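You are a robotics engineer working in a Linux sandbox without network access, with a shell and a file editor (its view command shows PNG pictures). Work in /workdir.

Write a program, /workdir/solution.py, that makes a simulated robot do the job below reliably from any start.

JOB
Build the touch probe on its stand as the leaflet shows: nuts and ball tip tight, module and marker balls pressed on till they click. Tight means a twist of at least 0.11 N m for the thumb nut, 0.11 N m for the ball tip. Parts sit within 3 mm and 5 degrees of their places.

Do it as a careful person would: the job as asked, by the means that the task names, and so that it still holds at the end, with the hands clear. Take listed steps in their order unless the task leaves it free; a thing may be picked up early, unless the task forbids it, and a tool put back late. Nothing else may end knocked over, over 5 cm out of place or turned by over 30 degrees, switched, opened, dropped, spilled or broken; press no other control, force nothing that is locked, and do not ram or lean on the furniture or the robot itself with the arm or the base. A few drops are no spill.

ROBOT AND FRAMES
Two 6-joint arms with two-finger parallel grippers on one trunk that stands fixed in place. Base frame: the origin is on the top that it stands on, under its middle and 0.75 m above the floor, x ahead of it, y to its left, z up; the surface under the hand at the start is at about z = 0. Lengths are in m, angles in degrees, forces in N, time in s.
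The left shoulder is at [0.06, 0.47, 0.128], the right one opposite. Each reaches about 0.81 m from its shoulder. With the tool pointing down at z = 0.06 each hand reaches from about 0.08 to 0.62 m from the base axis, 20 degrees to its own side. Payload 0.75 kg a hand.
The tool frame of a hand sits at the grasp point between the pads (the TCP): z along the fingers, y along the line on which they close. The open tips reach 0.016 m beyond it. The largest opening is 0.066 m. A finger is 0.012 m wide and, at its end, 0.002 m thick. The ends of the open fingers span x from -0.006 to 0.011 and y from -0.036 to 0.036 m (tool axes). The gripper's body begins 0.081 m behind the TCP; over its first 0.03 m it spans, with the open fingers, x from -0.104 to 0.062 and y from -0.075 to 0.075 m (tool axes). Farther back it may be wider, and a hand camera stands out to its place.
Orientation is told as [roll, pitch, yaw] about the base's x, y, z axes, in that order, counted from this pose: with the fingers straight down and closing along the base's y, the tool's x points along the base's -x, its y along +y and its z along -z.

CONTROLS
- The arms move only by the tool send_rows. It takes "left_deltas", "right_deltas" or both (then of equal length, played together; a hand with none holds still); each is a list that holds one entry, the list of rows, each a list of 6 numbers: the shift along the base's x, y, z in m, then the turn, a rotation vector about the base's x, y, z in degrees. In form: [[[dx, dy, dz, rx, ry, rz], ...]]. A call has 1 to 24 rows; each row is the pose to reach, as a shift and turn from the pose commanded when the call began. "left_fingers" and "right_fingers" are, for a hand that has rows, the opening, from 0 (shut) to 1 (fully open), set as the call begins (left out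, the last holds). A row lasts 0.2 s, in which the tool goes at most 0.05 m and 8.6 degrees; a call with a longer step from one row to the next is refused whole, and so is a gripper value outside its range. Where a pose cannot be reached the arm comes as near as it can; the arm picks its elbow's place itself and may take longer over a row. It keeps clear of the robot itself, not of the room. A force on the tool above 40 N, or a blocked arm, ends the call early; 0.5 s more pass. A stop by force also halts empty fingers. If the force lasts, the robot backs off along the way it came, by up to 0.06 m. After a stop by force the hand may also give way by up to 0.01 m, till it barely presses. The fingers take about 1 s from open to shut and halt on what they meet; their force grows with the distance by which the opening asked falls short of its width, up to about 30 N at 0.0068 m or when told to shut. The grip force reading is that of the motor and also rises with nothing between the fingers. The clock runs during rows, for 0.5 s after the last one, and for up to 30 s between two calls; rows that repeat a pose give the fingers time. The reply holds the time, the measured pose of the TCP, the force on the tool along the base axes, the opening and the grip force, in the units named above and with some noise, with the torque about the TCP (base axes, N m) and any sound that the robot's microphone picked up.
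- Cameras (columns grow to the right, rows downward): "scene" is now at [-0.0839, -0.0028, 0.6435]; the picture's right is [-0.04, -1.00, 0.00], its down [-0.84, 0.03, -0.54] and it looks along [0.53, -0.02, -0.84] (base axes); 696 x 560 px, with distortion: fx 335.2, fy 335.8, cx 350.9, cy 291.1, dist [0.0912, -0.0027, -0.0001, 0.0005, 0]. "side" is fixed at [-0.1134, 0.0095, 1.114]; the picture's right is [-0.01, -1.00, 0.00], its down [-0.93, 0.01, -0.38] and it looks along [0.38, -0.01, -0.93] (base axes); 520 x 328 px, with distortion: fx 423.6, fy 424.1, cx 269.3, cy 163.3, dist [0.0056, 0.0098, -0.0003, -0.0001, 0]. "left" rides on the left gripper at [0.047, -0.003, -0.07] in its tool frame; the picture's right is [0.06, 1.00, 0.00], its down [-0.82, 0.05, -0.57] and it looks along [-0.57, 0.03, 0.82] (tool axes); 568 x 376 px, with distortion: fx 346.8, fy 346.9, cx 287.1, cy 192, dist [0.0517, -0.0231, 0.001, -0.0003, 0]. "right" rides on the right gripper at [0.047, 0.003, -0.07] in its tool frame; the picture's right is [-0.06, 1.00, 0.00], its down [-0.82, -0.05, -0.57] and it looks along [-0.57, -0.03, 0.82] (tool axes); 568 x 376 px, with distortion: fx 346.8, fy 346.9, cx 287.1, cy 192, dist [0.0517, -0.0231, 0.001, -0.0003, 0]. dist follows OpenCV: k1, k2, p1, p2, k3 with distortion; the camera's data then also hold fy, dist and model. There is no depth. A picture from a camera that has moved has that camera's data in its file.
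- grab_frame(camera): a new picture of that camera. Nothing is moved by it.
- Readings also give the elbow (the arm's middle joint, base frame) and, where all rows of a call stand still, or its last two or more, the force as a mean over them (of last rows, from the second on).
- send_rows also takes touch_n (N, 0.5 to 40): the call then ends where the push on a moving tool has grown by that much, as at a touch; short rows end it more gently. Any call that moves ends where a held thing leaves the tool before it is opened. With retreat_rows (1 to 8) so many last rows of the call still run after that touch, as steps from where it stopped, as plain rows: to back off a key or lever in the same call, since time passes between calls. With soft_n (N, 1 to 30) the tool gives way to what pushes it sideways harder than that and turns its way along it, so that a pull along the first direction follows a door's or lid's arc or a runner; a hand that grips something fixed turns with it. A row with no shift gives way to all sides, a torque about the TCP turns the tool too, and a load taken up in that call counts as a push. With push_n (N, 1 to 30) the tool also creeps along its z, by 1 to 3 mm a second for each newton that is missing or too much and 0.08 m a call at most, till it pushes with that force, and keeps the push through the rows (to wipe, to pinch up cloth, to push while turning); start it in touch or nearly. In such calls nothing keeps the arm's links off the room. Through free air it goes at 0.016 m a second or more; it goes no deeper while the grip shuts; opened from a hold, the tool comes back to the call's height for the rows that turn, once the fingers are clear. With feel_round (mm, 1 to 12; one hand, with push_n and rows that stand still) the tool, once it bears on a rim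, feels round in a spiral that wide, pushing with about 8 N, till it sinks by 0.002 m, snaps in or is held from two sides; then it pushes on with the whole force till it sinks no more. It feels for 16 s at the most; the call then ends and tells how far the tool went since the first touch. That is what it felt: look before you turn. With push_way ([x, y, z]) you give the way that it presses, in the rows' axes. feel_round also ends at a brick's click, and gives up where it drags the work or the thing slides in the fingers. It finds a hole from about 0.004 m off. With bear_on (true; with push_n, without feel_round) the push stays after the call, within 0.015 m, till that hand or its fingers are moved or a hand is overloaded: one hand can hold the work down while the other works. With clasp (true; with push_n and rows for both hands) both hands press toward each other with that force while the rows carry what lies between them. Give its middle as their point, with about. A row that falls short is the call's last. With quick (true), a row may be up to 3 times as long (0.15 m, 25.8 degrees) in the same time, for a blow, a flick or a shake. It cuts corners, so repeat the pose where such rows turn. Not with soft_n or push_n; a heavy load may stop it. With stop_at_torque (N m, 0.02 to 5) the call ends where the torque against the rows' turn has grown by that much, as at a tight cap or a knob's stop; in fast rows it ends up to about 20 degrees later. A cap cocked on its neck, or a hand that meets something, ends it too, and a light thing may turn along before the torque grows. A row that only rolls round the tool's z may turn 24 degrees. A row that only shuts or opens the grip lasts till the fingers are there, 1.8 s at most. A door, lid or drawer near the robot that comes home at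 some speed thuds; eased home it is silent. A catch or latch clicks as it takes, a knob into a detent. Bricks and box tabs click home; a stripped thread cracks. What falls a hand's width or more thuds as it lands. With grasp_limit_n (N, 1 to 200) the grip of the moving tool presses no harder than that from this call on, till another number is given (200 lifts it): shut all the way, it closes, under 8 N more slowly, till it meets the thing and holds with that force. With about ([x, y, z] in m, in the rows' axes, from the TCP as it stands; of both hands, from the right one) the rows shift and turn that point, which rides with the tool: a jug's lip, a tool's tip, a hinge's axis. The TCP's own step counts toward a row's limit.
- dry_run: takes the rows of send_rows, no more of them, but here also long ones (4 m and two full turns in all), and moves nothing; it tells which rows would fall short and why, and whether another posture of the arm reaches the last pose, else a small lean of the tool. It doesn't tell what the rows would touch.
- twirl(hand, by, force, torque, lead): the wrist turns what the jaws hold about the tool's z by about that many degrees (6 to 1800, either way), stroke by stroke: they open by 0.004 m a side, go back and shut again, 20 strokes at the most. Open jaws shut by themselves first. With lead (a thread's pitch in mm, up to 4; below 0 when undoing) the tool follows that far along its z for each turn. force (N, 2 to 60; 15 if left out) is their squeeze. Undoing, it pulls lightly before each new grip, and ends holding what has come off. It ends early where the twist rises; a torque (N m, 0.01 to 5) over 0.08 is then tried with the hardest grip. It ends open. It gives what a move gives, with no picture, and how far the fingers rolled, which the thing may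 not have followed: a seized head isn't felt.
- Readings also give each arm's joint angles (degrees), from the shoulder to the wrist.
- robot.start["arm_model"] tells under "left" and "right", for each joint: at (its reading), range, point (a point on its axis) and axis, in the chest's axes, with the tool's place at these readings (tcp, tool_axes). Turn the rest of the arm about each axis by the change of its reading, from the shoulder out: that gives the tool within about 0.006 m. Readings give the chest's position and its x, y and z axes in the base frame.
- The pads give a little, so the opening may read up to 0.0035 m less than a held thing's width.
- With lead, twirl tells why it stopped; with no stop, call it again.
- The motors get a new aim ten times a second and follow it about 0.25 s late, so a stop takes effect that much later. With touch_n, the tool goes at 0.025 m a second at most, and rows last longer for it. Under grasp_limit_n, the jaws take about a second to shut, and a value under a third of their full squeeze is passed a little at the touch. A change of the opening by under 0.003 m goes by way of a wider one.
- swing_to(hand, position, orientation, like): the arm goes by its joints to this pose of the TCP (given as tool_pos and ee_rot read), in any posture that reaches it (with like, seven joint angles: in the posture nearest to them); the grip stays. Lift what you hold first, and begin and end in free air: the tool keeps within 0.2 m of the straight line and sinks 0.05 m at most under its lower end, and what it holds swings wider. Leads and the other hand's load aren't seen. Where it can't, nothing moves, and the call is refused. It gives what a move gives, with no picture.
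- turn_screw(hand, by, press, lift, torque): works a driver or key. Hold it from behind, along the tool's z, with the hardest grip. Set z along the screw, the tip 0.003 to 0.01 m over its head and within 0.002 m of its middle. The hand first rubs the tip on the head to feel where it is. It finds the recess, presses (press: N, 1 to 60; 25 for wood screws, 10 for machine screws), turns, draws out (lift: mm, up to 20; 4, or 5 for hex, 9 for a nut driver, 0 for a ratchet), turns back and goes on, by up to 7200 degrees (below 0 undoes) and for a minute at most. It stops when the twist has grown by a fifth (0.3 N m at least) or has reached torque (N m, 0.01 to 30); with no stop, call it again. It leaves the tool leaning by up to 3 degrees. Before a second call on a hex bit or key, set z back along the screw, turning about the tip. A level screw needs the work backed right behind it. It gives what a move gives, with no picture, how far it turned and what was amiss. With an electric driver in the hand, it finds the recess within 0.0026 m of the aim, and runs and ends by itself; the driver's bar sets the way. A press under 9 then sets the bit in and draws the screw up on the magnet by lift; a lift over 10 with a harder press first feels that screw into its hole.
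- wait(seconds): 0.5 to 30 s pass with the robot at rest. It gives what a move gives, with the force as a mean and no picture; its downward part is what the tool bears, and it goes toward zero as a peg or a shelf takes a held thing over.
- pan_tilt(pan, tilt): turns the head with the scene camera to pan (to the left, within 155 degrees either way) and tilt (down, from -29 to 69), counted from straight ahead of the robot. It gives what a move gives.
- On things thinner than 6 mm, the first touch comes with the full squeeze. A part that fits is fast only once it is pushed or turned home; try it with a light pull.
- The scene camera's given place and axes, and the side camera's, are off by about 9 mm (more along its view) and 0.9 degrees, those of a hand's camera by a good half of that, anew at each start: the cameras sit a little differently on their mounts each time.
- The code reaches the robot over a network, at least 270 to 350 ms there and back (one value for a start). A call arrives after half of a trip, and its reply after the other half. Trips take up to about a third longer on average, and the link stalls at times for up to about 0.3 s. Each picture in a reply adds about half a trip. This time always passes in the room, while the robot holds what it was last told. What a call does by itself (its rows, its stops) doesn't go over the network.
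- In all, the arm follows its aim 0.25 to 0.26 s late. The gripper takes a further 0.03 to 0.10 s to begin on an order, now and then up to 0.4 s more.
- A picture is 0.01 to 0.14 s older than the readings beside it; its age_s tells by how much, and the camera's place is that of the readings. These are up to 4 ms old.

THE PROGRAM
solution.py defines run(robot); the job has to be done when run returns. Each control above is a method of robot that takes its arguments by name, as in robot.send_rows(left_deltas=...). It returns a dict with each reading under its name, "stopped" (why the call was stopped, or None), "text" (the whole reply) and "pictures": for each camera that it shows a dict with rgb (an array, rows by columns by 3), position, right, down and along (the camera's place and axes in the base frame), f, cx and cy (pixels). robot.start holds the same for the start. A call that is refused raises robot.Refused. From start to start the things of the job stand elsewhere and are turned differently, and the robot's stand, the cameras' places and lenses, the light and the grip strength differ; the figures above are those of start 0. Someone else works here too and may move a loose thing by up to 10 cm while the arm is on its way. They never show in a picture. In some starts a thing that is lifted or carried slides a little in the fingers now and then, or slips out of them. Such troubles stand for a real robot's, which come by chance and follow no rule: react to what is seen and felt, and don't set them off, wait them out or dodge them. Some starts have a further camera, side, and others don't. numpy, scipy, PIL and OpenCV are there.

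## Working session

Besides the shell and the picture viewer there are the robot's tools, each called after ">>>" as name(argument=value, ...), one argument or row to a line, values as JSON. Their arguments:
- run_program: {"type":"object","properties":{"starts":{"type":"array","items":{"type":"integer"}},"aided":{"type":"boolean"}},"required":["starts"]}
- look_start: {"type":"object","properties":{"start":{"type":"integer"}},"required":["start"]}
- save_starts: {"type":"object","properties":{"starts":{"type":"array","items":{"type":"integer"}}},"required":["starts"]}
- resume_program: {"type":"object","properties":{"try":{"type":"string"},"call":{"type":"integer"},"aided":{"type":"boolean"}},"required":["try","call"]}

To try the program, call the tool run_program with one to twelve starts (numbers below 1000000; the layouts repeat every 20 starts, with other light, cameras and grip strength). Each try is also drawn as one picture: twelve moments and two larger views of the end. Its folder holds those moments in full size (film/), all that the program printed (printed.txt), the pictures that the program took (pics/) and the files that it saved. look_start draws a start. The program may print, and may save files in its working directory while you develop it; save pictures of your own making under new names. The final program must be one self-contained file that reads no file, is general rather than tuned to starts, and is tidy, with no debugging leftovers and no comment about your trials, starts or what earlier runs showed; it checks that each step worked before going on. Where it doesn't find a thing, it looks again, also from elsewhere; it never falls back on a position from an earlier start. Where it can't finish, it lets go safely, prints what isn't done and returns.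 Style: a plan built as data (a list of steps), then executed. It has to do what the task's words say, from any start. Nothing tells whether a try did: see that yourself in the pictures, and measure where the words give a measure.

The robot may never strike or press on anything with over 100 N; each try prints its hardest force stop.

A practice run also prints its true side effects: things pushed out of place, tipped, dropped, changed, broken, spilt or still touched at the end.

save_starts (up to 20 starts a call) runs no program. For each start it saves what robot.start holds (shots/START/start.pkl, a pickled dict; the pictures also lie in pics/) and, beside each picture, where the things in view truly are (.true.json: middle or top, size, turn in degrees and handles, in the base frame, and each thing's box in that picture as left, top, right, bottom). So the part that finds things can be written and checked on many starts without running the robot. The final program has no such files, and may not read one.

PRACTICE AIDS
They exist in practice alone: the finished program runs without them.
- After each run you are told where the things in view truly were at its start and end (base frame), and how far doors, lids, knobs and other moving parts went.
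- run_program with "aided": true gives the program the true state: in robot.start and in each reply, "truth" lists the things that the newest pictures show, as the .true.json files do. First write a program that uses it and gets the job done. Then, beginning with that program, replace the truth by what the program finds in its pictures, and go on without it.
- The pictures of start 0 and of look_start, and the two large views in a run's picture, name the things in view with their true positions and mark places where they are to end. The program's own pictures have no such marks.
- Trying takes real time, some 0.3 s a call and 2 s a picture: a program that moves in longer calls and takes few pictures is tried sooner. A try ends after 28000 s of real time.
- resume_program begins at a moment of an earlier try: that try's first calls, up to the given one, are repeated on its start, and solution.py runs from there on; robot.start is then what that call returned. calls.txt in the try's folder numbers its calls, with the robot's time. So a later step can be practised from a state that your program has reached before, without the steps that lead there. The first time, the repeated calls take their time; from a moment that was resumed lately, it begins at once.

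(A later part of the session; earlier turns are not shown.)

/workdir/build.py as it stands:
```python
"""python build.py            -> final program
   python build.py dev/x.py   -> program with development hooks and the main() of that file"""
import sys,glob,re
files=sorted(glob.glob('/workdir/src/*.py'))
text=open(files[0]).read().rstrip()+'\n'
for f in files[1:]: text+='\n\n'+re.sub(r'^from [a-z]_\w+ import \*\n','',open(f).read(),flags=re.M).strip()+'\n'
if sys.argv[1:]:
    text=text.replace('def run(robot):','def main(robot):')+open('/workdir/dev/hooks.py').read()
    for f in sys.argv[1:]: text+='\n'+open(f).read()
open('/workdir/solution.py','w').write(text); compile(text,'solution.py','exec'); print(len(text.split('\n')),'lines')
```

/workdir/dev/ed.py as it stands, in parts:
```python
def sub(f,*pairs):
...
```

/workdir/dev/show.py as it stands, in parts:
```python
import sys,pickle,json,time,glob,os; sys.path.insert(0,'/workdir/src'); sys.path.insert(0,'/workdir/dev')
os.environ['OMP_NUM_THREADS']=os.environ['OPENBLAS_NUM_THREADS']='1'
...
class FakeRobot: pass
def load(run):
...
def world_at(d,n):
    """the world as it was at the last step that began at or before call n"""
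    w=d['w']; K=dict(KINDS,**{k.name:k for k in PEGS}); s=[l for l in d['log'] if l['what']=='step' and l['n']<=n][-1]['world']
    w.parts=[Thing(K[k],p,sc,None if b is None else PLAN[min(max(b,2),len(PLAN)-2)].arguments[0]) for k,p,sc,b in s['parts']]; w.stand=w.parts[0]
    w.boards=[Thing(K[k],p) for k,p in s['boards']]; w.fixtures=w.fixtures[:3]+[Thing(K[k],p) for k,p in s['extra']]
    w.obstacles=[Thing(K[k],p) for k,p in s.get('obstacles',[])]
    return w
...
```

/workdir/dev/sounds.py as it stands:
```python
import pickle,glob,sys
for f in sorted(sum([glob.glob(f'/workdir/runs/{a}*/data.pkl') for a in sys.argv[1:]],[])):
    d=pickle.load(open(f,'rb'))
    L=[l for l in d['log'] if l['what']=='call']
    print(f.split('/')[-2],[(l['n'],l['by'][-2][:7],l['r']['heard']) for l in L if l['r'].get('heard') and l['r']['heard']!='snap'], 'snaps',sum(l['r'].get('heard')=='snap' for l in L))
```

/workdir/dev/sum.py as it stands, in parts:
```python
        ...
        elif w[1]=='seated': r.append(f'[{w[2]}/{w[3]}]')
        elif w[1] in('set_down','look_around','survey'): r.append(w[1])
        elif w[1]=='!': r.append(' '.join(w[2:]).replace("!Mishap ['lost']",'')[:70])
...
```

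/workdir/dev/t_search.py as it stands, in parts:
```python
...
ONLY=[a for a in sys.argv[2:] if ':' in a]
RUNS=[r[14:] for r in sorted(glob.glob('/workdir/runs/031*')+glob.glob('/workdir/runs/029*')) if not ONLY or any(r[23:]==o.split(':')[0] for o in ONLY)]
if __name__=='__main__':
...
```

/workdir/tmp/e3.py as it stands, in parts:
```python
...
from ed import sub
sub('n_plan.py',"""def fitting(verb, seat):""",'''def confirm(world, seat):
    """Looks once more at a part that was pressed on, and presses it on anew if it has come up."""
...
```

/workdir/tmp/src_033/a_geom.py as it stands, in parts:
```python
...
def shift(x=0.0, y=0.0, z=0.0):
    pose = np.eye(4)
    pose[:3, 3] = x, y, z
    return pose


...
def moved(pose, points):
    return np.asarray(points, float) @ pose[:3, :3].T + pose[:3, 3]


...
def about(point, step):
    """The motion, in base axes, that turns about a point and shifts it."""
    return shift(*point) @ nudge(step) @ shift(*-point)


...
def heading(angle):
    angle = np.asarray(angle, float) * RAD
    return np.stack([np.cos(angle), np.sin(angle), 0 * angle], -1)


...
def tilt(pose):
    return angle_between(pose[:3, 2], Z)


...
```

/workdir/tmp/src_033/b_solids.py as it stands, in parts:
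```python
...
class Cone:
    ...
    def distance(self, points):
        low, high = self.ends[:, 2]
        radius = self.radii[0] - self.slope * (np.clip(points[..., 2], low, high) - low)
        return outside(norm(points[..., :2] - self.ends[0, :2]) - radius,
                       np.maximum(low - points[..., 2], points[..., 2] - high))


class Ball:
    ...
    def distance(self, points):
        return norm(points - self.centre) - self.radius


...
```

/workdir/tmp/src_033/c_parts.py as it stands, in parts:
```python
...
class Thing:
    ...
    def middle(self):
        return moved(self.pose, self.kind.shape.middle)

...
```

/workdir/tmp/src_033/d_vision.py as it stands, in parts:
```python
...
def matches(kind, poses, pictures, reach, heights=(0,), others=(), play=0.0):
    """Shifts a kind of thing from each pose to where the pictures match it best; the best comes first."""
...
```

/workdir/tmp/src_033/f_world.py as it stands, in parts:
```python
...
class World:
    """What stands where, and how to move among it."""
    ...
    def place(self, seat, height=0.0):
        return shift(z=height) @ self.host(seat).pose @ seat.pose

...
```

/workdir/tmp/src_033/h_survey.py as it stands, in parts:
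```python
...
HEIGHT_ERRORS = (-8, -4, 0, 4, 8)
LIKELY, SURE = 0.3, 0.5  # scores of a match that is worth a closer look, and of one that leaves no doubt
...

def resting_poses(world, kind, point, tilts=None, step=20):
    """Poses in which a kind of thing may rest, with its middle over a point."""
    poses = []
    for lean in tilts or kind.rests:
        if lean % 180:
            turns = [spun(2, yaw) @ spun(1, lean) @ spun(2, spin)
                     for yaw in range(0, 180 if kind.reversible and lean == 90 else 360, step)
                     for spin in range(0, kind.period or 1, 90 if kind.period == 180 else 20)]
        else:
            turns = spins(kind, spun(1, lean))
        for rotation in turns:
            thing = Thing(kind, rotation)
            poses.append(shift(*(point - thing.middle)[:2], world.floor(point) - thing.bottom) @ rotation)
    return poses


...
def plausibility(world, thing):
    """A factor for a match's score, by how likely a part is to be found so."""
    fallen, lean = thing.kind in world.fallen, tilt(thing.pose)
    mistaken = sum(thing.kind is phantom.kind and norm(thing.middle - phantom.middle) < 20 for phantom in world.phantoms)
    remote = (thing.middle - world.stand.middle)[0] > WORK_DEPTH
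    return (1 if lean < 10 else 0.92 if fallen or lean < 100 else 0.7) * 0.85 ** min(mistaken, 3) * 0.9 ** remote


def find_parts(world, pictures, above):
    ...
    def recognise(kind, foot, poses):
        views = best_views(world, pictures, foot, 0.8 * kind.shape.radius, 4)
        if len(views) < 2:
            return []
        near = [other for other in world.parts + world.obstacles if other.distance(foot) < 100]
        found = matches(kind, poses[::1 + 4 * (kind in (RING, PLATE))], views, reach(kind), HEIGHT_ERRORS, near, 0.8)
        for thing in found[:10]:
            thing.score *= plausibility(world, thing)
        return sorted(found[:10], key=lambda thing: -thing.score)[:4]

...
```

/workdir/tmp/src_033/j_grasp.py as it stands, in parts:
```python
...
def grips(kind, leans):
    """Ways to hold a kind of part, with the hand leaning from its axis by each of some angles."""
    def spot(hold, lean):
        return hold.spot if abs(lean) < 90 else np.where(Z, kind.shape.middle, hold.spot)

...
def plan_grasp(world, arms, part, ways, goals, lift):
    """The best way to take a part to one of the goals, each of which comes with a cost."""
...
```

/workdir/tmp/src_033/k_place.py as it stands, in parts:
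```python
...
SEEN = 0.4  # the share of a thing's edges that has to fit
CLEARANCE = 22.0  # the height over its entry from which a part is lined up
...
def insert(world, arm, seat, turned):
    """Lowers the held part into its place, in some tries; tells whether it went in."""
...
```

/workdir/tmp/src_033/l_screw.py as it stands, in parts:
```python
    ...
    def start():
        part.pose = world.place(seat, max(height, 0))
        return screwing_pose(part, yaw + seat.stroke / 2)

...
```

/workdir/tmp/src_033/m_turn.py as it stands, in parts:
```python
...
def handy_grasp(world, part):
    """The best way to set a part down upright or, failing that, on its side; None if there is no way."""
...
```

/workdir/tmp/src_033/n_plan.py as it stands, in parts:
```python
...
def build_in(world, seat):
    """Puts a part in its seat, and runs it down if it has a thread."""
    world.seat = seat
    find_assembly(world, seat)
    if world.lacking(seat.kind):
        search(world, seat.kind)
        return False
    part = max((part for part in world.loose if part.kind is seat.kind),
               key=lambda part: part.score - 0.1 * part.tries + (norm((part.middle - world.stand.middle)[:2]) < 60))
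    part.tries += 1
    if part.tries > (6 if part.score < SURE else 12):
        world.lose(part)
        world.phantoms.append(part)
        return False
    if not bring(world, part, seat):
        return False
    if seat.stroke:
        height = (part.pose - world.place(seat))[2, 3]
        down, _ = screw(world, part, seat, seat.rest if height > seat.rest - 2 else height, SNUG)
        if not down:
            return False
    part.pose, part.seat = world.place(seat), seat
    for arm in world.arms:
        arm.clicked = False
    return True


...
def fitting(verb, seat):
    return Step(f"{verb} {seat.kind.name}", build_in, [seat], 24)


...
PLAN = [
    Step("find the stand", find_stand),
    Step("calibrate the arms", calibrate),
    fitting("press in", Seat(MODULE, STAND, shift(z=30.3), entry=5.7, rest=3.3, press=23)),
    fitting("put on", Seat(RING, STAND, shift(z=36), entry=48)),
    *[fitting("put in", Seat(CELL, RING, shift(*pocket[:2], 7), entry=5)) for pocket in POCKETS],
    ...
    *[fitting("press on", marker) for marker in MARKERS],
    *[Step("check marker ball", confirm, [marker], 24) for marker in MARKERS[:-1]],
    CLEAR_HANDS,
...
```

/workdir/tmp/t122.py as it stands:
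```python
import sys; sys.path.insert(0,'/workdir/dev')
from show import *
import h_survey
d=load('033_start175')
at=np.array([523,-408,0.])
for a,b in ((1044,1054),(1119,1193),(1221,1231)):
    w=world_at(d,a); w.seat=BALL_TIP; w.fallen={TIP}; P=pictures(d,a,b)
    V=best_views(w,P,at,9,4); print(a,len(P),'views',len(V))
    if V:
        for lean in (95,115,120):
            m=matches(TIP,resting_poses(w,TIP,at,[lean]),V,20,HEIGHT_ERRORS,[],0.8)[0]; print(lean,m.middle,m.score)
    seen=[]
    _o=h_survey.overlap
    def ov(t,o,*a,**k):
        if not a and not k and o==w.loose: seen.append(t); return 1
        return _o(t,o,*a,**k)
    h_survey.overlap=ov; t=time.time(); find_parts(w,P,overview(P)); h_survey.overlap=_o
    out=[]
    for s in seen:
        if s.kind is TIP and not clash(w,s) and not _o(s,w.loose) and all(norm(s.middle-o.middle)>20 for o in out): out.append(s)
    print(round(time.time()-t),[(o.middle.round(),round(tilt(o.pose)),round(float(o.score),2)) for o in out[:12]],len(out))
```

```bash
cd /workdir && cat > tmp/e4.py <<'E'
import sys; sys.path.insert(0,'/workdir/dev')
from ed import sub
sub('h_survey.py',"""        for thing in found[:10]:
            thing.score *= plausibility(world, thing)
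""","""        if kind in world.fallen and LIKELY - 0.06 < found[0].score < SURE:
            found = matches(kind, rocked(found[0]), views, 5, HEIGHT_ERRORS[1:-1], near, 0.8)[:1] + found
        for thing in found[:10]:
            thing.score *= plausibility(world, thing)
""",
"""def resting_poses(""",'''def rocked(thing):
    """A thing's poses if something propped it up at one side or another."""
    return [about(thing.middle, np.r_[0, 0, 0, 20 * way]) @ thing.pose for way in heading(np.arange(0, 360, 45))]


def resting_poses(''',"fallen or lean < 100","fallen or lean < 125")
sub('j_grasp.py',"np.where(Z, kind.shape.middle, hold.spot)","np.where(Z, np.minimum(kind.shape.middle, hold.spot), hold.spot)")
E
python tmp/e4.py && python tmp/t122.py; sed -i "s#glob.glob('/workdir/runs/029\*'))#glob.glob('/workdir/runs/029*')+glob.glob('/workdir/runs/03[2-9]*'))#" dev/t_search.py; (python dev/t_search.py 0/2 > tmp/s0.txt & python dev/t_search.py 1/2 > tmp/s1.txt; wait); cat tmp/s0.txt tmp/s1.txt | cut -c1-170
```

```text
1044 5 views 3
95 [ 528.38 -409.54   18.12] 0.33886254
115 [ 525.96 -409.48   14.44] 0.47885227
120 [ 523.71 -408.     19.71] 0.42114508
18 [(array([ 526., -407.,   14.]), 108, 0.34), (array([422.,  -6.,  10.]), 95, 0.31)] 2
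1119 35 views 4
95 [ 527.14 -408.69   18.12] 0.28613424
115 [ 525.   -410.     14.44] 0.38589114
120 [ 525.   -410.67   11.71] 0.3568103
78 [(array([ 525., -409.,   14.]), 114, 0.35), (array([364., -35.,  82.]), 30, 0.32), (array([ 234., -393.,   14.]), 75, 0.31), (array([545., 123.,  28.]), 0, 0.31), (array([292., -93.,  78.]), 95, 0.31), (array([230., 310.,  10.]), 81, 0.31)] 6
1221 5 views 4
95 [ 525.67 -410.     18.12] 0.35534766
115 [ 524.94 -410.58   14.44] 0.46129107
120 [ 524.25 -410.5    15.71] 0.44837248
4 [(array([ 525., -410.,   18.]), 114, 0.44)] 1
Still running in the background as job /tmp/bash_jobs.1000/20d62dd5378d (pid 10895).
```

```bash
cd /workdir; cat tmp/s0.txt tmp/s1.txt | grep -c ok; cat tmp/s0.txt tmp/s1.txt | grep BAD | cut -c1-170
```

```text
82
BAD 113:892 b nut [225.  35.  82.] 0 | got [(array([288.,  26.,  79.]), 0, 0.6)] 45s
BAD 124:565 plate [319. -37. 130.] 1 | got [(array([ 561., -120.,   25.]), 127, 0.33)] 32s
BAD 136:478 plate [373. 291.  62.] 11 | got [(array([402., 102.,  50.]), 130, 0.4)] 39s
BAD 136:500 plate [373. 291.  62.] 11 | got [(array([536., 529.,  37.]), 112, 0.44)] 147s
BAD 136:1172 l tip [329.  50. 167.] 0 | got [(array([389., -25.,  27.]), 150, 0.47)] 14s
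BAD 161:232  cell [ 207. -245.    7.] 0 | got [] 3s
BAD 175:1077 l tip [ 519. -410.   14.] 113 | got [(array([ 549., -411.,   -2.]), 112, 0.36)] 37s
BAD 127:296  cell [ 222. -445.    7.] 0 | got [(array([198., -13.,  -1.]), 0, 0.4)] 2s
BAD 127:312  cell [ 222. -445.    7.] 0 | got [(array([198., -20.,   3.]), 0, 0.42)] 2s
BAD 127:1092  ball [ 261. -192.   12.] 0.0 | got [(array([239., -94.,  12.]), 80, 0.47)] 28s
BAD 137:1152  ball [ 181. -126.   11.] 0.0 | got [(array([237., -66.,  13.]), 10, 0.48)] 31s
```

```bash
cd /workdir && sed -i "s#sys.path.insert(0,'/workdir/src');#sys.path.insert(0,os.environ.get('SRC','/workdir/src'));#" dev/show.py && (SRC=/workdir/tmp/src_033 python dev/t_search.py 0/1 124:565 136:478 136:1172 > tmp/s0b.txt & SRC=/workdir/tmp/src_033 python dev/t_search.py 0/1 127:1092 137:1152 127:296 175:1077 > tmp/s1b.txt; wait); cat tmp/s0b.txt tmp/s1b.txt | cut -c1-170; grep -h "124:\|136:4\|136:5\|136:11" tmp/s0.txt tmp/s1.txt | cut -c1-150
```

```text
BAD 124:565 plate [319. -37. 130.] 1 | got [] 32s
ok  136:478 plate [373. 291.  62.] 11 | got [(array([378., 286.,  58.]), 0, 0.4)] 42s
BAD 136:1172 l tip [329.  50. 167.] 0 | got [(array([389., -25.,  27.]), 150, 0.47)] 13s
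BAD 127:296  cell [ 222. -445.    7.] 0 | got [(array([198., -13.,  -1.]), 0, 0.4)] 1s
BAD 127:1092  ball [ 261. -192.   12.] 0.0 | got [(array([237., -93.,   8.]), 83, 0.45)] 23s
BAD 137:1152  ball [ 181. -126.   11.] 0.0 | got [(array([238., -67.,  15.]), 0, 0.42)] 31s
BAD 175:1077 l tip [ 519. -410.   14.] 113 | got [(array([291., -35.,  94.]), 60, 0.31)] 37s
ok  124:142 odule [307. -58.  46.] 90 | got [(array([304., -59.,  48.]), 20, 0.37)] 72s
ok  124:218  ring [453. 169.  19.] 6 | got [(array([456., 167.,  18.]), 0, 0.53)] 1s
ok  124:358  cell [ 363. -129.    7.] 0 | got [(array([ 364., -132.,    7.]), 0, 0.52)] 2s
ok  124:415  cell [ 376. -148.    7.] 0 | got [(array([ 377., -149.,    7.]), 0, 0.54)] 2s
ok  124:438  cell [ 376. -148.    7.] 0 | got [(array([ 378., -151.,    7.]), 0, 0.56)] 2s
ok  124:539 plate [319. -37. 130.] 1 | got [(array([320., -40., 131.]), 0, 0.45)] 213s
BAD 124:565 plate [319. -37. 130.] 1 | got [(array([ 561., -120.,   25.]), 127, 0.33)] 32s
BAD 136:478 plate [373. 291.  62.] 11 | got [(array([402., 102.,  50.]), 130, 0.4)] 39s
BAD 136:500 plate [373. 291.  62.] 11 | got [(array([536., 529.,  37.]), 112, 0.44)] 147s
ok  136:1156 l tip [329.  50. 167.] 0 | got [(array([336.,  51., 167.]), 0, 0.56)] 2s
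BAD 136:1172 l tip [329.  50. 167.] 0 | got [(array([389., -25.,  27.]), 150, 0.47)] 14s
```

```bash
cd /workdir && cat > tmp/e5.py <<'E'
import sys; sys.path.insert(0,'/workdir/dev')
from ed import sub
sub('h_survey.py',"if kind in world.fallen and LIKELY - 0.06","if kind in world.fallen and not kind.bulky and LIKELY - 0.06")
sub('n_plan.py',"(6 if part.score < SURE else 12)","(6 if part.score < SEEN + 0.03 else 12)",
"build_in, [seat], 24)","build_in, [seat], 45)","confirm, [marker], 24)","confirm, [marker], 45)")
E
python tmp/e5.py; cat dev/t_plan.py; cat dev/m_drop.py
```

```text
"""costs of the direct grasp of every loose part after the first survey: python dev/t_plan.py RUNPREFIX.."""
import sys; sys.path.insert(0,'/workdir/dev')
from show import *
SE=[s.arguments[0] for s in PLAN if s.action is build_in]
for run in sorted(sum([glob.glob('/workdir/runs/'+a+'*') for a in sys.argv[1:]],[])):
    try: d=load(run.split('/')[-1]); w=world_at(d,[l['n'] for l in d['log'] if l['what']=='step' and len(l['world']['parts'])>1][0])
    except Exception as e: continue
    out=[]; t=time.time(); f=f"/workdir/tmp/obst_{run.split('/')[-1]}.pkl"
    if os.path.exists(f): w.obstacles=[Thing(KINDS[k],p) for k,p in pickle.load(open(f,'rb'))]
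    for seat in SE:
        c=[p for p in w.loose if p.kind is seat.kind]
        if not c: w.parts.append(Thing(seat.kind,w.place(seat),seat=seat)); continue
        p=c[0]; g=plan_grasp(w,w.arms,p,grips(p.kind,range(-20,21,10)),[(0,w.place(seat,seat.lowest))],seat.entry-seat.lowest+CLEARANCE+8)
        gap=w.gaps(g.arm.balls(g.arm.solve(p.pose@inv(g.grip)),g.opening),w.parts+w.boards+w.fixtures)[1:].min() if g.arm else 99
        if gap<12 and g.cost<15: out.append(f'[{p.kind.name} {g.cost:.0f} gap {gap:.0f}]')
        if (p.middle-w.stand.middle)[0]>165:
            arm=g.arm if g.cost<HOPELESS else w.nearest_arm(p.middle); yaw=bearing(-(p.pose@inv(g.grip))[:3,0] if arm is g.arm else p.middle-arm.linkage.shoulder)
            V=[close_view(w,arm,p,yaw+a,b) for a,b in ((80,-20),(0,0),(-80,-10),(150,0))]; E=[moved(v,CAMERA)-p.middle for v in V if v is not None]
            out.append(f"<{p.kind.name[-4:]} "+','.join(f'{norm(e):.0f}/{angle_between(e,E[0]):.0f}' for e in E)+'>')
        if g.cost>13: out.append(f"{p.kind.name.split()[-1]}({p.middle[0]:.0f},{p.middle[1]:.0f},t{tilt(p.pose):.0f}) {g.cost:.0f}"+(f"/l{180-tilt(g.grip):.0f}" if g.arm else ''))
        if g.cost>15: h=handy_grasp(w,p); out.append('>'+(f"{h.cost:.0f}/l{180-tilt(h.grip):.0f}/t{tilt(h.goal):.0f}/gap{w.gaps(h.arm.balls(h.arm.solve(p.pose@inv(h.grip)),h.opening),w.parts+w.boards+w.fixtures)[1:].min():.0f}" if h else 'NONE'))
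        p.pose,p.seat=w.place(seat),seat
    print(run[-7:],f'{time.time()-t:.0f}s',' '.join(out),flush=True)
# every part is let fall once on its way; no screwing
for s_ in NUTS+[BALL_TIP]: s_.pose=shift(z=s_.rest)@s_.pose; s_.entry-=s_.rest; s_.rest=s_.stroke=0
RNG=np.random.default_rng(int(time.time()*1000)%2**31); DROPPED=set()
def fall(arm,how):
    note('!','FALL',how,load_pose(arm)[:3,3].round(0)); arm.set_fingers(arm.opening+5); arm.set_fingers(0)
_ins=insert
def insert(w,arm,seat,turned):
    if seat not in DROPPED and seat is not SEATS[4]:
        DROPPED.add(seat); u=RNG.uniform()
        if u<0.15: fall(arm,'lift')
        elif u<0.7:
            w.clear_hands(arm)
            def move(way,opening=None,pace=45.):
                del arm.move; rows=arm.paced([arm.aim]+[q+arm.sag for q in way],pace); arm.send(rows[:max(2,int(len(rows)*RNG.uniform(.25,.85)))]); fall(arm,'way')
            arm.move=move
        else:
            w.travel(arm,carrying(arm,w.place(seat)@turned,seat.entry+CLEARANCE+12)); fall(arm,'over')
    return _ins(w,arm,seat,turned)
BUDGET.update(total=1350,step=200)
def main(robot):
    w=World(robot)
    for i in [0,1,2,3,4,5,6,7,8,9,11,12,17,18,19,21,22]:
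        try: ok=execute(w,PLAN[i])
        except SystemError: ok=False
        if not ok:
            print('FAILED',i,PLAN[i].task,STATE['n'])
            if i in (0,1,3,7,17,18) or STATE['n']>BUDGET['total']: break
            w.leads=[]
```

```bash
cd /workdir && cat > dev/t_chain.py <<'E'
"""plans the recovery of parts fallen at random: python dev/t_chain.py SEED COUNT"""
import sys; sys.path.insert(0,'/workdir/dev')
from show import *
SE=[s.arguments[0] for s in PLAN if s.action is build_in]
f='/workdir/tmp/worlds.pkl'
if not os.path.exists(f):
    D=[]
    for run in sorted(glob.glob('/workdir/runs/033*')):
        d=pickle.load(open(run+'/data.pkl','rb')); d['log']=[l for l in d['log'] if l['what']=='step' and len(l['world']['parts'])>1][:1]; D.append(d)
    pickle.dump(D,open(f,'wb'))
D=pickle.load(open(f,'rb')); PICS=pickle.load(open('/workdir/shots/0/start.pkl','rb'))['pictures']
def make(seed):
    rng=np.random.default_rng(seed); d=D[rng.integers(len(D))]
    r=FakeRobot(); r.start=dict(d['start'],pictures=PICS); d['w']=World(r); w=world_at(d,1e9); i=rng.integers(len(SE))
    for seat in SE[:i+1]:
        c=[p for p in w.loose if p.kind is seat.kind]
        if not c: c=[Thing(seat.kind,shift(300,-300))]; w.parts+=c
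        p=c[0]
        if seat is not SE[i]: p.pose,p.seat=w.place(seat),seat
    w.seat=seat; start=p.middle*[1,1,0]
    for _ in range(500):
        u=rng.choice([0,rng.uniform(),1],p=[.15,.45,.4]); at=start+(w.stand.middle*[1,1,0]-start)*u+rng.normal(0,60,3)*[1,1,0]
        poses=resting_poses(w,p.kind,at,[rng.choice([r for r in p.kind.rests if r!=45]+[p.kind.rests[1]])]); p.pose=poses[rng.integers(len(poses))]
        pts=moved(p.pose,np.r_[p.kind.shape.corners,p.kind.shape.patches[:,:3]])
        if min(o.distance(pts).min() for o in w.parts+w.boards+w.fixtures+w.obstacles if o is not p)>-1.2 and at[0]>90: return w,p,seat
def chain(w,p,seat):
    out=[]
    for tries in range(1,7):
        g=plan_grasp(w,w.arms,p,grips(p.kind,range(-20,21,10)),[(0,w.place(seat,seat.lowest))],seat.entry-seat.lowest+CLEARANCE+8)
        if g.cost<=min(13+2*tries,24): return out+[f'direct {g.cost:.0f}']
        h=handy_grasp(w,p)
        if not h: return out+[f'direct {g.cost:.0f}' if g.cost<=24 else f'NONE {g.cost:.0f}']
        out.append(f"{h.cost:.0f}/l{180-tilt(h.grip):.0f}/w{h.width:.0f}/t{tilt(h.goal):.0f}")
        p.pose=h.goal if tilt(h.goal)>60 else resting_poses(w,p.kind,h.goal[:3,3]*[1,1,0],[0])[0]
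    return out+['LOOP']
if __name__=='__main__':
    for seed in (range(int(sys.argv[1]),int(sys.argv[1])+int(sys.argv[2])) if len(sys.argv)==3 else map(int,sys.argv[1].split(','))):
        w,p,seat=make(seed); head=f"{seed} {p.kind.name} at {p.middle.round()} rel {(p.middle-w.stand.middle)[:2].round()} t{tilt(p.pose):.0f}"; t=time.time()
        print(head,'|',*chain(w,p,seat),f'{time.time()-t:.0f}s',flush=True)
E
python dev/t_chain.py 0 3; rm -rf tmp/src_034; cp -r src tmp/src_034; sed -i 's/BUDGET.update(total=1350,step=200)/BUDGET.update(total=1400,step=240)/' dev/m_drop.py; python build.py dev/m_drop.py; (SRC=/workdir/tmp/src_034 setsid nohup nice -n 19 python dev/t_chain.py 3 400 > tmp/chain.txt 2>&1 &)
```

```text
0 thumb nut at [ 285. -531.    7.] rel [ -48. -476.] t180 | 14/l140/w20/t90 9/l40/w20/t0 direct 3 4s
1 thumb nut at [ 321. -204.   18.] rel [  36. -253.] t90 | 13/l90/w15/t90 14/l40/w20/t0 direct 5 10s
2 load cell at [186.  54.  10.] rel [-146.  108.] t90 | 12/l50/w20/t0 direct 8 6s
2280 lines
```

>>> run_program(
  starts=[183,186,189,192,194,198],
  aided=true,
)

```text
start 183: the program ran to its end; ended at 2581 s after 948 calls; force stops 0; side effects: none; picture: runs/034_start183/film.png
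truly, at the start (base frame, m): sensor ring middle [0.331, 0.467, 0.011], turned -5.0 degrees; load cell middle [0.474, -0.144, 0.007], turned 123.0 degrees; load cell middle [0.229, -0.261, 0.007], turned 5.0 degrees; load cell middle [0.531, -0.271, 0.007], turned 50.0 degrees; tool plate middle [0.339, 0.232, 0.054], turned -114.0 degrees; spring bush middle [0.226, 0.004, 0.005], turned 20.0 degrees; spring bush middle [0.562, -0.439, 0.005], turned 177.0 degrees; spring bush middle [0.499, -0.467, 0.013], turned -38.0 degrees; probe stem middle [0.481, -0.365, 0.036], turned 54.0 degrees; marker star middle [0.211, 0.149, 0.011], turned 67.0 degrees; amplifier module middle [0.315, 0.054, 0.012], turned -116.0 degrees; thumb nut middle [0.252, -0.458, 0.016], turned -165.0 degrees; thumb nut middle [0.328, -0.177, 0.008], turned 64.0 degrees; thumb nut middle [0.383, -0.345, 0.016], turned -73.0 degrees; ball tip middle [0.361, -0.479, 0.032], turned 177.0 degrees; marker ball middle [0.456, -0.004, 0.012], turned -73.0 degrees
truly, at the end (base frame, m): sensor ring middle [0.331, -0.05, 0.042], turned 150.0 degrees; load cell middle [0.348, -0.021, 0.05], turned -57.0 degrees; load cell middle [0.348, -0.08, 0.05], turned 48.0 degrees; tool plate middle [0.331, -0.05, 0.103], turned -90.0 degrees; spring bush middle [0.313, -0.019, 0.069], turned 131.0 degrees; spring bush middle [0.562, -0.439, 0.005], turned 177.0 degrees; spring bush middle [0.366, -0.05, 0.069], turned 129.0 degrees; probe stem middle [0.33, -0.05, 0.104], turned 118.0 degrees; marker star middle [0.18, -0.082, 0.029], turned 23.0 degrees; amplifier module middle [0.33, -0.051, 0.042], turned -90.0 degrees; thumb nut middle [0.312, -0.019, 0.088], turned -120.0 degrees; thumb nut middle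 [0.348, -0.131, 0.008], turned 56.0 degrees; thumb nut middle [0.366, -0.05, 0.088], turned -93.0 degrees; ball tip middle [0.361, -0.479, 0.032], turned 177.0 degrees; marker ball middle [0.456, -0.004, 0.012], turned -73.0 degrees; marker ball middle [0.283, -0.209, 0.012], turned -166.0 degrees
BUDGET at put on marker star
FAILED 18 put on marker star 948
real 5002 calls 1635

start 186: the program ran to its end; ended at 3172 s after 1369 calls; force stops 0; side effects: none; picture: runs/034_start186/film.png
truly, at the start (base frame, m): sensor ring middle [0.438, 0.353, 0.014], turned -154.0 degrees; load cell middle [0.238, -0.179, 0.007], turned -41.0 degrees; load cell middle [0.472, -0.191, 0.007], turned -5.0 degrees; load cell middle [0.269, -0.322, 0.015], turned 28.0 degrees; tool plate middle [0.472, 0.21, 0.054], turned 1.0 degrees; spring bush middle [0.289, -0.257, 0.013], turned -12.0 degrees; spring bush middle [0.214, -0.007, 0.005], turned -165.0 degrees; spring bush middle [0.358, -0.179, 0.005], turned -108.0 degrees; probe stem middle [0.229, -0.278, 0.028], turned -44.0 degrees; marker star middle [0.207, 0.237, 0.011], turned -142.0 degrees; amplifier module middle [0.237, 0.341, 0.02], turned -129.0 degrees; thumb nut middle [0.328, -0.559, 0.008], turned -140.0 degrees; thumb nut middle [0.463, -0.052, 0.008], turned -168.0 degrees; thumb nut middle [0.394, -0.503, 0.016], turned 77.0 degrees; ball tip middle [0.282, -0.429, 0.032], turned 76.0 degrees; marker ball middle [0.391, -0.361, 0.02], turned -165.0 degrees
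truly, at the end (base frame, m): sensor ring middle [0.33, -0.05, 0.042], turned 149.0 degrees; load cell middle [0.347, -0.021, 0.05], turned -5.0 degrees; load cell middle [0.296, -0.05, 0.05], turned 134.0 degrees; tool plate middle [0.33, -0.051, 0.103], turned -90.0 degrees; spring bush middle [0.289, -0.257, 0.013], turned -12.0 degrees; spring bush middle [0.312, -0.019, 0.069], turned -49.0 degrees; spring bush middle [0.366, -0.05, 0.069], turned 57.0 degrees; probe stem middle [0.33, -0.051, 0.104], turned -57.0 degrees; marker star middle [0.336, -0.061, 0.138], turned 30.0 degrees; amplifier module middle [0.33, -0.05, 0.042], turned -90.0 degrees; thumb nut middle [0.328, -0.559, 0.008], turned -140.0 degrees; thumb nut middle [0.366, -0.05, 0.082], turned -7.0 degrees; thumb nut middle [0.312, -0.019, 0.088], turned -111.0 degrees; ball tip middle [0.233, -0.183, 0.01], turned 134.0 degrees; marker ball middle [0.385, -0.203, 0.012], turned 96.0 degrees; marker ball middle [0.182, -0.128, 0.007], turned 11.0 degrees
BUDGET at press on marker ball
FAILED 21 press on marker ball 1283
real 3852 calls 2729

start 189: the program ran to its end; ended at 3354 s after 1432 calls; force stops 0; side effects: none; picture: runs/034_start189/film.png
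truly, at the start (base frame, m): sensor ring middle [0.439, 0.474, 0.012], turned -18.0 degrees; load cell middle [0.352, -0.407, 0.015], turned -88.0 degrees; load cell middle [0.54, -0.517, 0.007], turned 46.0 degrees; load cell middle [0.261, -0.477, 0.015], turned 23.0 degrees; tool plate middle [0.341, 0.206, 0.054], turned 66.0 degrees; spring bush middle [0.414, -0.275, 0.013], turned 81.0 degrees; spring bush middle [0.25, -0.419, 0.013], turned -80.0 degrees; spring bush middle [0.377, -0.264, 0.013], turned 106.0 degrees; probe stem middle [0.351, -0.34, 0.036], turned -110.0 degrees; marker star middle [0.494, 0.023, 0.007], turned 80.0 degrees; amplifier module middle [0.314, 0.065, 0.012], turned -115.0 degrees; thumb nut middle [0.465, -0.11, 0.008], turned -73.0 degrees; thumb nut middle [0.394, -0.151, 0.008], turned 49.0 degrees; thumb nut middle [0.525, -0.454, 0.008], turned 23.0 degrees; ball tip middle [0.232, -0.548, 0.024], turned 31.0 degrees; marker ball middle [0.229, -0.235, 0.012], turned 112.0 degrees
truly, at the end (base frame, m): sensor ring middle [0.33, -0.051, 0.042], turned -90.0 degrees; load cell middle [0.347, -0.021, 0.05], turned -87.0 degrees; load cell middle [0.296, -0.05, 0.05], turned -13.0 degrees; load cell middle [0.347, -0.08, 0.05], turned 60.0 degrees; tool plate middle [0.33, -0.05, 0.103], turned 150.0 degrees; spring bush middle [0.366, -0.05, 0.069], turned -121.0 degrees; spring bush middle [0.25, -0.419, 0.013], turned -80.0 degrees; spring bush middle [0.312, -0.019, 0.069], turned -26.0 degrees; probe stem middle [0.33, -0.05, 0.104], turned 136.0 degrees; marker star middle [0.336, -0.06, 0.138], turned 33.0 degrees; amplifier module middle [0.33, -0.05, 0.042], turned 90.0 degrees; thumb nut middle [0.153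, -0.009, 0.008], turned 119.0 degrees; thumb nut middle [0.312, -0.019, 0.088], turned -35.0 degrees; thumb nut middle [0.366, -0.05, 0.088], turned 21.0 degrees; ball tip middle [0.502, -0.042, 0.01], turned -17.0 degrees; marker ball middle [0.261, -0.2, 0.012], turned -152.0 degrees
BUDGET at press on marker ball
FAILED 21 press on marker ball 1246
BUDGET at press on marker ball
FAILED 22 press on marker ball 1432
real 3919 calls 2877

start 192: the program ran to its end; ended at 3486 s after 1472 calls; force stops 0; side effects: none; picture: runs/034_start192/film.png
truly, at the start (base frame, m): sensor ring middle [0.272, 0.42, 0.014], turned 167.0 degrees; load cell middle [0.497, -0.349, 0.015], turned 61.0 degrees; load cell middle [0.258, -0.529, 0.007], turned -68.0 degrees; load cell middle [0.275, -0.443, 0.015], turned 60.0 degrees; tool plate middle [0.434, 0.233, 0.054], turned -104.0 degrees; spring bush middle [0.494, -0.235, 0.005], turned -147.0 degrees; spring bush middle [0.351, -0.193, 0.005], turned -136.0 degrees; spring bush middle [0.448, -0.152, 0.005], turned -28.0 degrees; probe stem middle [0.199, -0.369, 0.01], turned -89.0 degrees; marker star middle [0.248, 0.189, 0.015], turned -163.0 degrees; amplifier module middle [0.41, 0.113, 0.012], turned -63.0 degrees; thumb nut middle [0.217, 0.023, 0.008], turned -91.0 degrees; thumb nut middle [0.465, -0.451, 0.016], turned -180.0 degrees; thumb nut middle [0.235, -0.125, 0.008], turned 111.0 degrees; ball tip middle [0.431, -0.199, 0.024], turned -119.0 degrees; marker ball middle [0.361, -0.489, 0.02], turned 95.0 degrees
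truly, at the end (base frame, m): sensor ring middle [0.328, -0.05, 0.042], turned -89.0 degrees; load cell middle [0.345, -0.021, 0.05], turned -1.0 degrees; load cell middle [0.294, -0.051, 0.05], turned 107.0 degrees; tool plate middle [0.329, -0.05, 0.103], turned -88.0 degrees; spring bush middle [0.31, -0.019, 0.069], turned 64.0 degrees; spring bush middle [0.369, -0.123, 0.005], turned -63.0 degrees; probe stem middle [0.329, -0.05, 0.104], turned -108.0 degrees; marker star middle [0.291, -0.168, 0.012], turned -50.0 degrees; amplifier module middle [0.329, -0.05, 0.042], turned -89.0 degrees; thumb nut middle [0.226, 0.037, 0.008], turned 172.0 degrees; thumb nut middle [0.31, -0.019, 0.088], turned -41.0 degrees; thumb nut middle [0.365, -0.049, 0.088], turned 63.0 degrees; ball tip middle [0.3, -0.211, 0.01], turned -148.0 degrees; marker ball middle [0.231, -0.101, 0.007], turned -120.0 degrees; marker ball middle [0.262, -0.194, 0.021], turned -123.0 degrees; marker ball middle [0.186, -0.162, 0.012], turned -36.0 degrees
BUDGET at press on marker ball
FAILED 21 press on marker ball 1234
BUDGET at press on marker ball
FAILED 22 press on marker ball 1472
real 4241 calls 2962

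start 194: the program ran to its end; ended at 1289 s after 518 calls; force stops 0; side effects: none; picture: runs/034_start194/film.png
truly, at the start (base frame, m): sensor ring middle [0.373, 0.401, 0.014], turned -179.0 degrees; load cell middle [0.459, -0.457, 0.015], turned 178.0 degrees; load cell middle [0.406, -0.157, 0.007], turned 59.0 degrees; load cell middle [0.309, -0.552, 0.007], turned 78.0 degrees; tool plate middle [0.439, 0.195, 0.054], turned -36.0 degrees; spring bush middle [0.254, -0.473, 0.013], turned -79.0 degrees; spring bush middle [0.207, -0.352, 0.005], turned -75.0 degrees; spring bush middle [0.295, -0.329, 0.013], turned 148.0 degrees; probe stem middle [0.372, -0.214, 0.028], turned 26.0 degrees; marker star middle [0.28, 0.185, 0.015], turned 160.0 degrees; amplifier module middle [0.263, 0.369, 0.02], turned 153.0 degrees; thumb nut middle [0.49, -0.424, 0.016], turned -7.0 degrees; thumb nut middle [0.503, -0.231, 0.008], turned 85.0 degrees; thumb nut middle [0.242, -0.213, 0.008], turned -53.0 degrees; ball tip middle [0.346, -0.159, 0.024], turned 84.0 degrees; marker ball middle [0.383, -0.407, 0.02], turned -158.0 degrees
truly, at the end (base frame, m): sensor ring middle [0.423, 0.224, 0.052], turned 139.0 degrees; load cell middle [0.459, -0.457, 0.015], turned 178.0 degrees; load cell middle [0.406, -0.157, 0.007], turned 59.0 degrees; load cell middle [0.309, -0.552, 0.007], turned 78.0 degrees; tool plate middle [0.439, 0.195, 0.054], turned -36.0 degrees; spring bush middle [0.254, -0.473, 0.013], turned -79.0 degrees; spring bush middle [0.207, -0.352, 0.005], turned -75.0 degrees; spring bush middle [0.295, -0.329, 0.013], turned 148.0 degrees; probe stem middle [0.372, -0.214, 0.028], turned 26.0 degrees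; marker star middle [0.28, 0.185, 0.015], turned 160.0 degrees; amplifier module middle [0.33, -0.051, 0.042], turned -90.0 degrees; thumb nut middle [0.49, -0.424, 0.016], turned -7.0 degrees; thumb nut middle [0.503, -0.231, 0.008], turned 85.0 degrees; thumb nut middle [0.242, -0.213, 0.008], turned -53.0 degrees; ball tip middle [0.346, -0.159, 0.024], turned 84.0 degrees; marker ball middle [0.383, -0.407, 0.02], turned -158.0 degrees
BUDGET at put on sensor ring
FAILED 3 put on sensor ring 518
real 1983 calls 716

start 198: the program ran to its end; ended at 1579 s after 624 calls; force stops 0; side effects: none; picture: runs/034_start198/film.png
truly, at the start (base frame, m): sensor ring middle [0.389, 0.467, 0.011], turned 113.0 degrees; load cell middle [0.405, -0.408, 0.015], turned 131.0 degrees; load cell middle [0.423, -0.119, 0.007], turned -66.0 degrees; load cell middle [0.211, -0.348, 0.007], turned 27.0 degrees; tool plate middle [0.446, 0.203, 0.054], turned -81.0 degrees; spring bush middle [0.335, -0.427, 0.013], turned -137.0 degrees; spring bush middle [0.507, -0.123, 0.005], turned 108.0 degrees; spring bush middle [0.34, -0.209, 0.005], turned -131.0 degrees; probe stem middle [0.4, -0.346, 0.036], turned -78.0 degrees; marker star middle [0.236, 0.221, 0.015], turned -72.0 degrees; amplifier module middle [0.395, 0.356, 0.02], turned -112.0 degrees; thumb nut middle [0.302, -0.168, 0.008], turned 102.0 degrees; thumb nut middle [0.196, -0.447, 0.008], turned -149.0 degrees; thumb nut middle [0.508, -0.377, 0.016], turned 25.0 degrees; ball tip middle [0.219, -0.235, 0.024], turned 120.0 degrees; marker ball middle [0.368, -0.45, 0.02], turned -177.0 degrees
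truly, at the end (base frame, m): sensor ring middle [0.25, 0.006, 0.042], turned -92.0 degrees; load cell middle [0.216, 0.007, 0.05], turned 144.0 degrees; load cell middle [0.267, 0.035, 0.05], turned -143.0 degrees; load cell middle [0.266, -0.024, 0.05], turned -3.0 degrees; tool plate middle [0.154, -0.044, 0.055], turned -22.0 degrees; spring bush middle [0.335, -0.427, 0.013], turned -137.0 degrees; spring bush middle [0.507, -0.123, 0.005], turned 108.0 degrees; spring bush middle [0.34, -0.209, 0.005], turned -131.0 degrees; probe stem middle [0.4, -0.346, 0.036], turned -78.0 degrees; marker star middle [0.236, 0.221, 0.015], turned -72.0 degrees; amplifier module middle [0.25, 0.007, 0.042], turned -92.0 degrees; thumb nut middle [0.302, -0.168, 0.008], turned 102.0 degrees; thumb nut middle [0.196, -0.447, 0.008], turned -149.0 degrees; thumb nut middle [0.508, -0.377, 0.016], turned 25.0 degrees; ball tip middle [0.219, -0.235, 0.024], turned 120.0 degrees; marker ball middle [0.368, -0.45, 0.02], turned -177.0 degrees
BUDGET at put on tool plate
FAILED 7 put on tool plate 624
real 2101 calls 929
```

```bash
cd /workdir; python dev/sum.py 034 -t | sed 's/look_around/LA/g; s/set_down/SD/g' | awk '{n=gsub(/\|/,"|"); if (n>3) print}' | cut -c1-900; wc -l tmp/chain.txt
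```

```text
183:706 star j8/0.63 R10/c7.5 FALL way [298. -24. 174.]  |724 LA |739 j56/0.24 |746 LA |756 j32/0.31 |764 LA |774 j62/0.41 inf NOPICK |787 j176/0.29 |794 LA |809 j2/0.28 |816 LA |832 j60/0.15 |838 LA |850 j58/0.4 R50/c12.8 NOPICK |859 j60/0.41 inf NOPICK |869 j58/0.51 R70/c14.8 NOPICK |881 j57/0.52 R30/c12.0 NOPICK |890 j11/0.35 R0/c7.7 NOPICK |901 j27/0.26 |907 LA |917 j147/0.25 |926 LA |941 j58/0.31
186:299 cell R0/c7.5 FALL way [318. -95. 120.]  |315 LA |330 j90/0.57  |346 j90/0.58 R110/c14.5 -0.4 SD |370 j89/0.59 R90/c5.3 (f0.65 x0 z-2 r0) 0.5 SD |393 R0/c7.6 0.9 in [0.3/0.76]
186:569 nut R10/c5.8 FALL over [360. -48. 117.]  |586 LA |601 j0/0.33 |608 LA |623 L20/c9.2 (f0.63 x-1 z3 r-0) -1.8 -4.1 in [0.7!NO/0.37] |651
186:810 tip R0/c4.3 FALL way [ 361. -118. 168.]  |827 LA |842 j95/0.22 j0/0.2 |848 LA |858 j31/0.34 j85/0.22 |864 LA |876 j61/0.26 j84/0.19 |884 LA |894 survey |968 j95/0.4 j84/0.29 R90/c12.9 -0.5 SD |991 R0/c4.1 1.9 -0.3 in [0.1/0.77]
186:1017 ball R10/c5.3 FALL way [ 426. -186. 116.]  |1033 LA |1043 R20/c6.8 1.2 -2.1 noclick (f0.76 x-4 z0 r-1) (A0.39 0,0) FAIL (f0.91 x0 z-2 r-7) -0.3 SD |1085 R10/c5.2 1.6 -4.3 noclick -0.5 -4.2 noclick -0.9 -3.9 noclick -0.1 -3.0 noclick -0.8 -3.3 noclick (A0.43 0,-0) 0.7 -2.3 noclick (f0.73 x-2 z0 r-8) FAIL 0.0 SD |1185 R10/c5.2 2.0 -3.9 noclick -0.9 -5.0 noclick (f0.42 x1 z-1 r7) 0.2 -4.8 noclick 1.4 -5.4 noclick 1.2 -2.2 noclick (f0.46 x-1 z-0 r-5) (A0.19 0,0) FAIL -4.0 SD
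189:38 module survey |109 R10/c6.6 FALL way [322. 43. 100.]  |127 LA |143 j91/0.61 R110/c20.7 0.6 SD |167 j92/0.68 R90/c7.4 0.3 SD |191 R10/c6.0 4.7 click in [-0.2/0.82]
189:661 nut R0/c5.1 FALL over [311. -22. 116.]  |678 LA |693 j93/0.66 R90/c6.5 0.6 SD |718 j0/0.43 R0/c4.4 NOPICK |728 j90/0.63 R70/c12.5 0.9 SD |750 R0/c4.0 0.4 in [0.3/0.82]
189:948 ball R10/c5.2 FALL over [355. -7. 172.]  |964 LA |979 R20/c5.7 -0.3 -2.0 noclick (f0.56 x-6 z0 r-23) (A0.35 0,0) FAIL 0.4 SD |1018 R10/c5.2 (A0.36 0,0) FAIL 0.5 SD |1046 R10/c5.2 (A0.4 0,0) FAIL 0.3 SD |1073 R10/c5.2 (A0.34 0,0) FAIL 0.3 SD |1102 R10/c5.2 (A0.44 -1,-0) 1.7 -5.5 noclick (f0.79 x-2 z0 r-9) FAIL 0.4 SD |1141 R10/c5.5 2.0 -6.1 noclick (f0.74 x-3 z-0 r-10) FAIL 0.5 SD |1180 R10/c5.2 1.9 -4.1 noclick 2.0 -4.1 noclick 1.4 -4.4 noclick (A0.3 0,0) FAIL 0.6 SD
189:1246 ball R0/c3.6 FALL lift [ 180. -158. 35.]  |1263 LA |1275 j0/0.13 |1282 LA |1297 R0/c3.6 -0.2 -2.6 noclick 1.4 -2.8 noclick 0.6 -2.3 noclick 1.6 -5.9 noclick 2.1 -4.4 noclick 2.4 -3.3 noclick 2.4 -2.1 noclick 1.1 -3.9 noclick -0.8 -3.2 noclick FAIL 0.2 SD
192:38 module survey |109 L10/c7.0 FALL way [374. 4. 119.]  |128 LA |143 j90/0.49 R90/c9.9 1.1 SD |166 j90/0.74 R90/c5.8 1.0 SD |189 j89/0.71 R90/c6.3 0.9 SD |210 j91/0.72 R90/c6.6 -1.4 SD |236 R0/c4.8 4.9 click in [-0.3/0.84]
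192:461 plate L20/c5.8 FALL way [397. 46. 99.]  |479 LA |491 j121/0.23 |498 LA |513 j3/0.44 L20/c6.0 NOPICK |524 j10/0.56 L20/c6.3 19.9 0.7 in [0.4/0.81]
192:981 ball R10/c5.3 FALL over [355. -12. 174.]  |998 LA |1013 R10/c5.1 1.5 -2.2 noclick (f0.73 x-2 z0 r-6) -5.0 noclick (f0.55 x-1 z-1 r-3) 1.7 -5.4 noclick (f0.63 x-2 z-0 r-6) FAIL (f0.54 x-2 z-1 r-9) 0.6 SD |1074 R20/c7.5 0.7 -3.5 noclick (f0.44 x-1 z-0 r-5) (A0.14 0,0) FAIL 1.1 SD |1117 R10/c5.3 1.8 -2.7 noclick (f0.55 x-2 z-0 r3) 2.3 -2.0 noclick (f0.79 x1 z-3 r-1) 2.3 -2.0 noclick (A0.16 0,0) FAIL -0.0 SD |1180 R10/c5.3 (A0.14 0,0) FAIL 0.2 SD |1206 R10/c5.1 (A0.12 0,0) FAIL 0.7 SD
192:1234 ball R0/c4.0 FALL over [280. -56. 174.]  |1252 LA |1267 j83/0.61 inf -0.5 SD |1292 R0/c4.4 0.1 -3.2 click in [4.5!NO/0.11] |1323 R0/c4.2 0.5 -2.6 noclick (f0.55 x-1 z-0 r-5) 2.4 -2.3 noclick (f0.52 x-2 z-0 r-8) 2.1 -3.1 noclick 0.5 -3.2 noclick 0.8 -2.2 noclick 0.9 -2.3 noclick 0.2 -4.1 noclick 1.4 -3.8 noclick 1.0 -3.9 noclick FAIL 8.4 SD
194:38 module survey |109 L10/c6.6 FALL way [350. 10. 96.]  |128 LA |143 j178/0.65 R140/c13.6 1.9 SD |167 j90/0.31 |173 LA |183 j90/0.58  |198 j90/0.68  |212 j90/0.68 R90/c5.9 -1.2 SD |236 R0/c5.2 4.4 click in [0.1/0.77]
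194:264 ring L10/c13.5 FALL way [421. 246. 139.]  |282 LA |294 j62/0.28 |301 LA |316 survey |389 j180/0.5 |396 LA |412 survey |485 j56/0.37 R30/c15.9 NOPICK |496 j14/0.08 |502 LA
198:38 module survey |109 L10/c6.5 FALL over [336. -48. 82.]  |130 LA |145 j90/0.61 R70/c13.8 -0.7 SD |168 R0/c5.6 3.8 click in [-0.1/0.82]
198:376 plate L20/c5.9 FALL over [333. -46. 110.] (A0.0 0,0) FAIL (f0.19 x0 z0 r0) 43.8 SD |404 (A0.16 0,0) (A0.15 0,0) (A0.24 0,0) j11/0.54 R0/c5.0 (A0.2 0,0) FAIL (f0.43 x-10 z-1 r-12) 11.6 SD |438 (A0.23 0,0) (A0.39 0,0) (A0.18 0,0) j11/0.64 R0/c4.0 (A0.0 0,0) FAIL (f0.36 x-10 z-2 r-12) 9.2 SD |468 (A0.16 0,0) (A0.29 0,0) (A0.21 0,0) j11/0.66 R0/c4.3 (A0.0 0,0) FAIL (f0.46 x30 z-12 r42)  (f0.4 x8 z-4 r12) 10.6 SD |506 (A0.23 0,0) (A0.27 0,0) (A0.23 0,0) j12/0.61 R0/c4.5 !Mishap ['the held thing left the tool; '] |533 (A0.8 -80,57) LA |548 j154/0.26 |556 LA |568 j122/0.22 |576 LA |592 j0/0.14 |598 LA |608 j150/0.26 |614 LA
1 tmp/chain.txt
```

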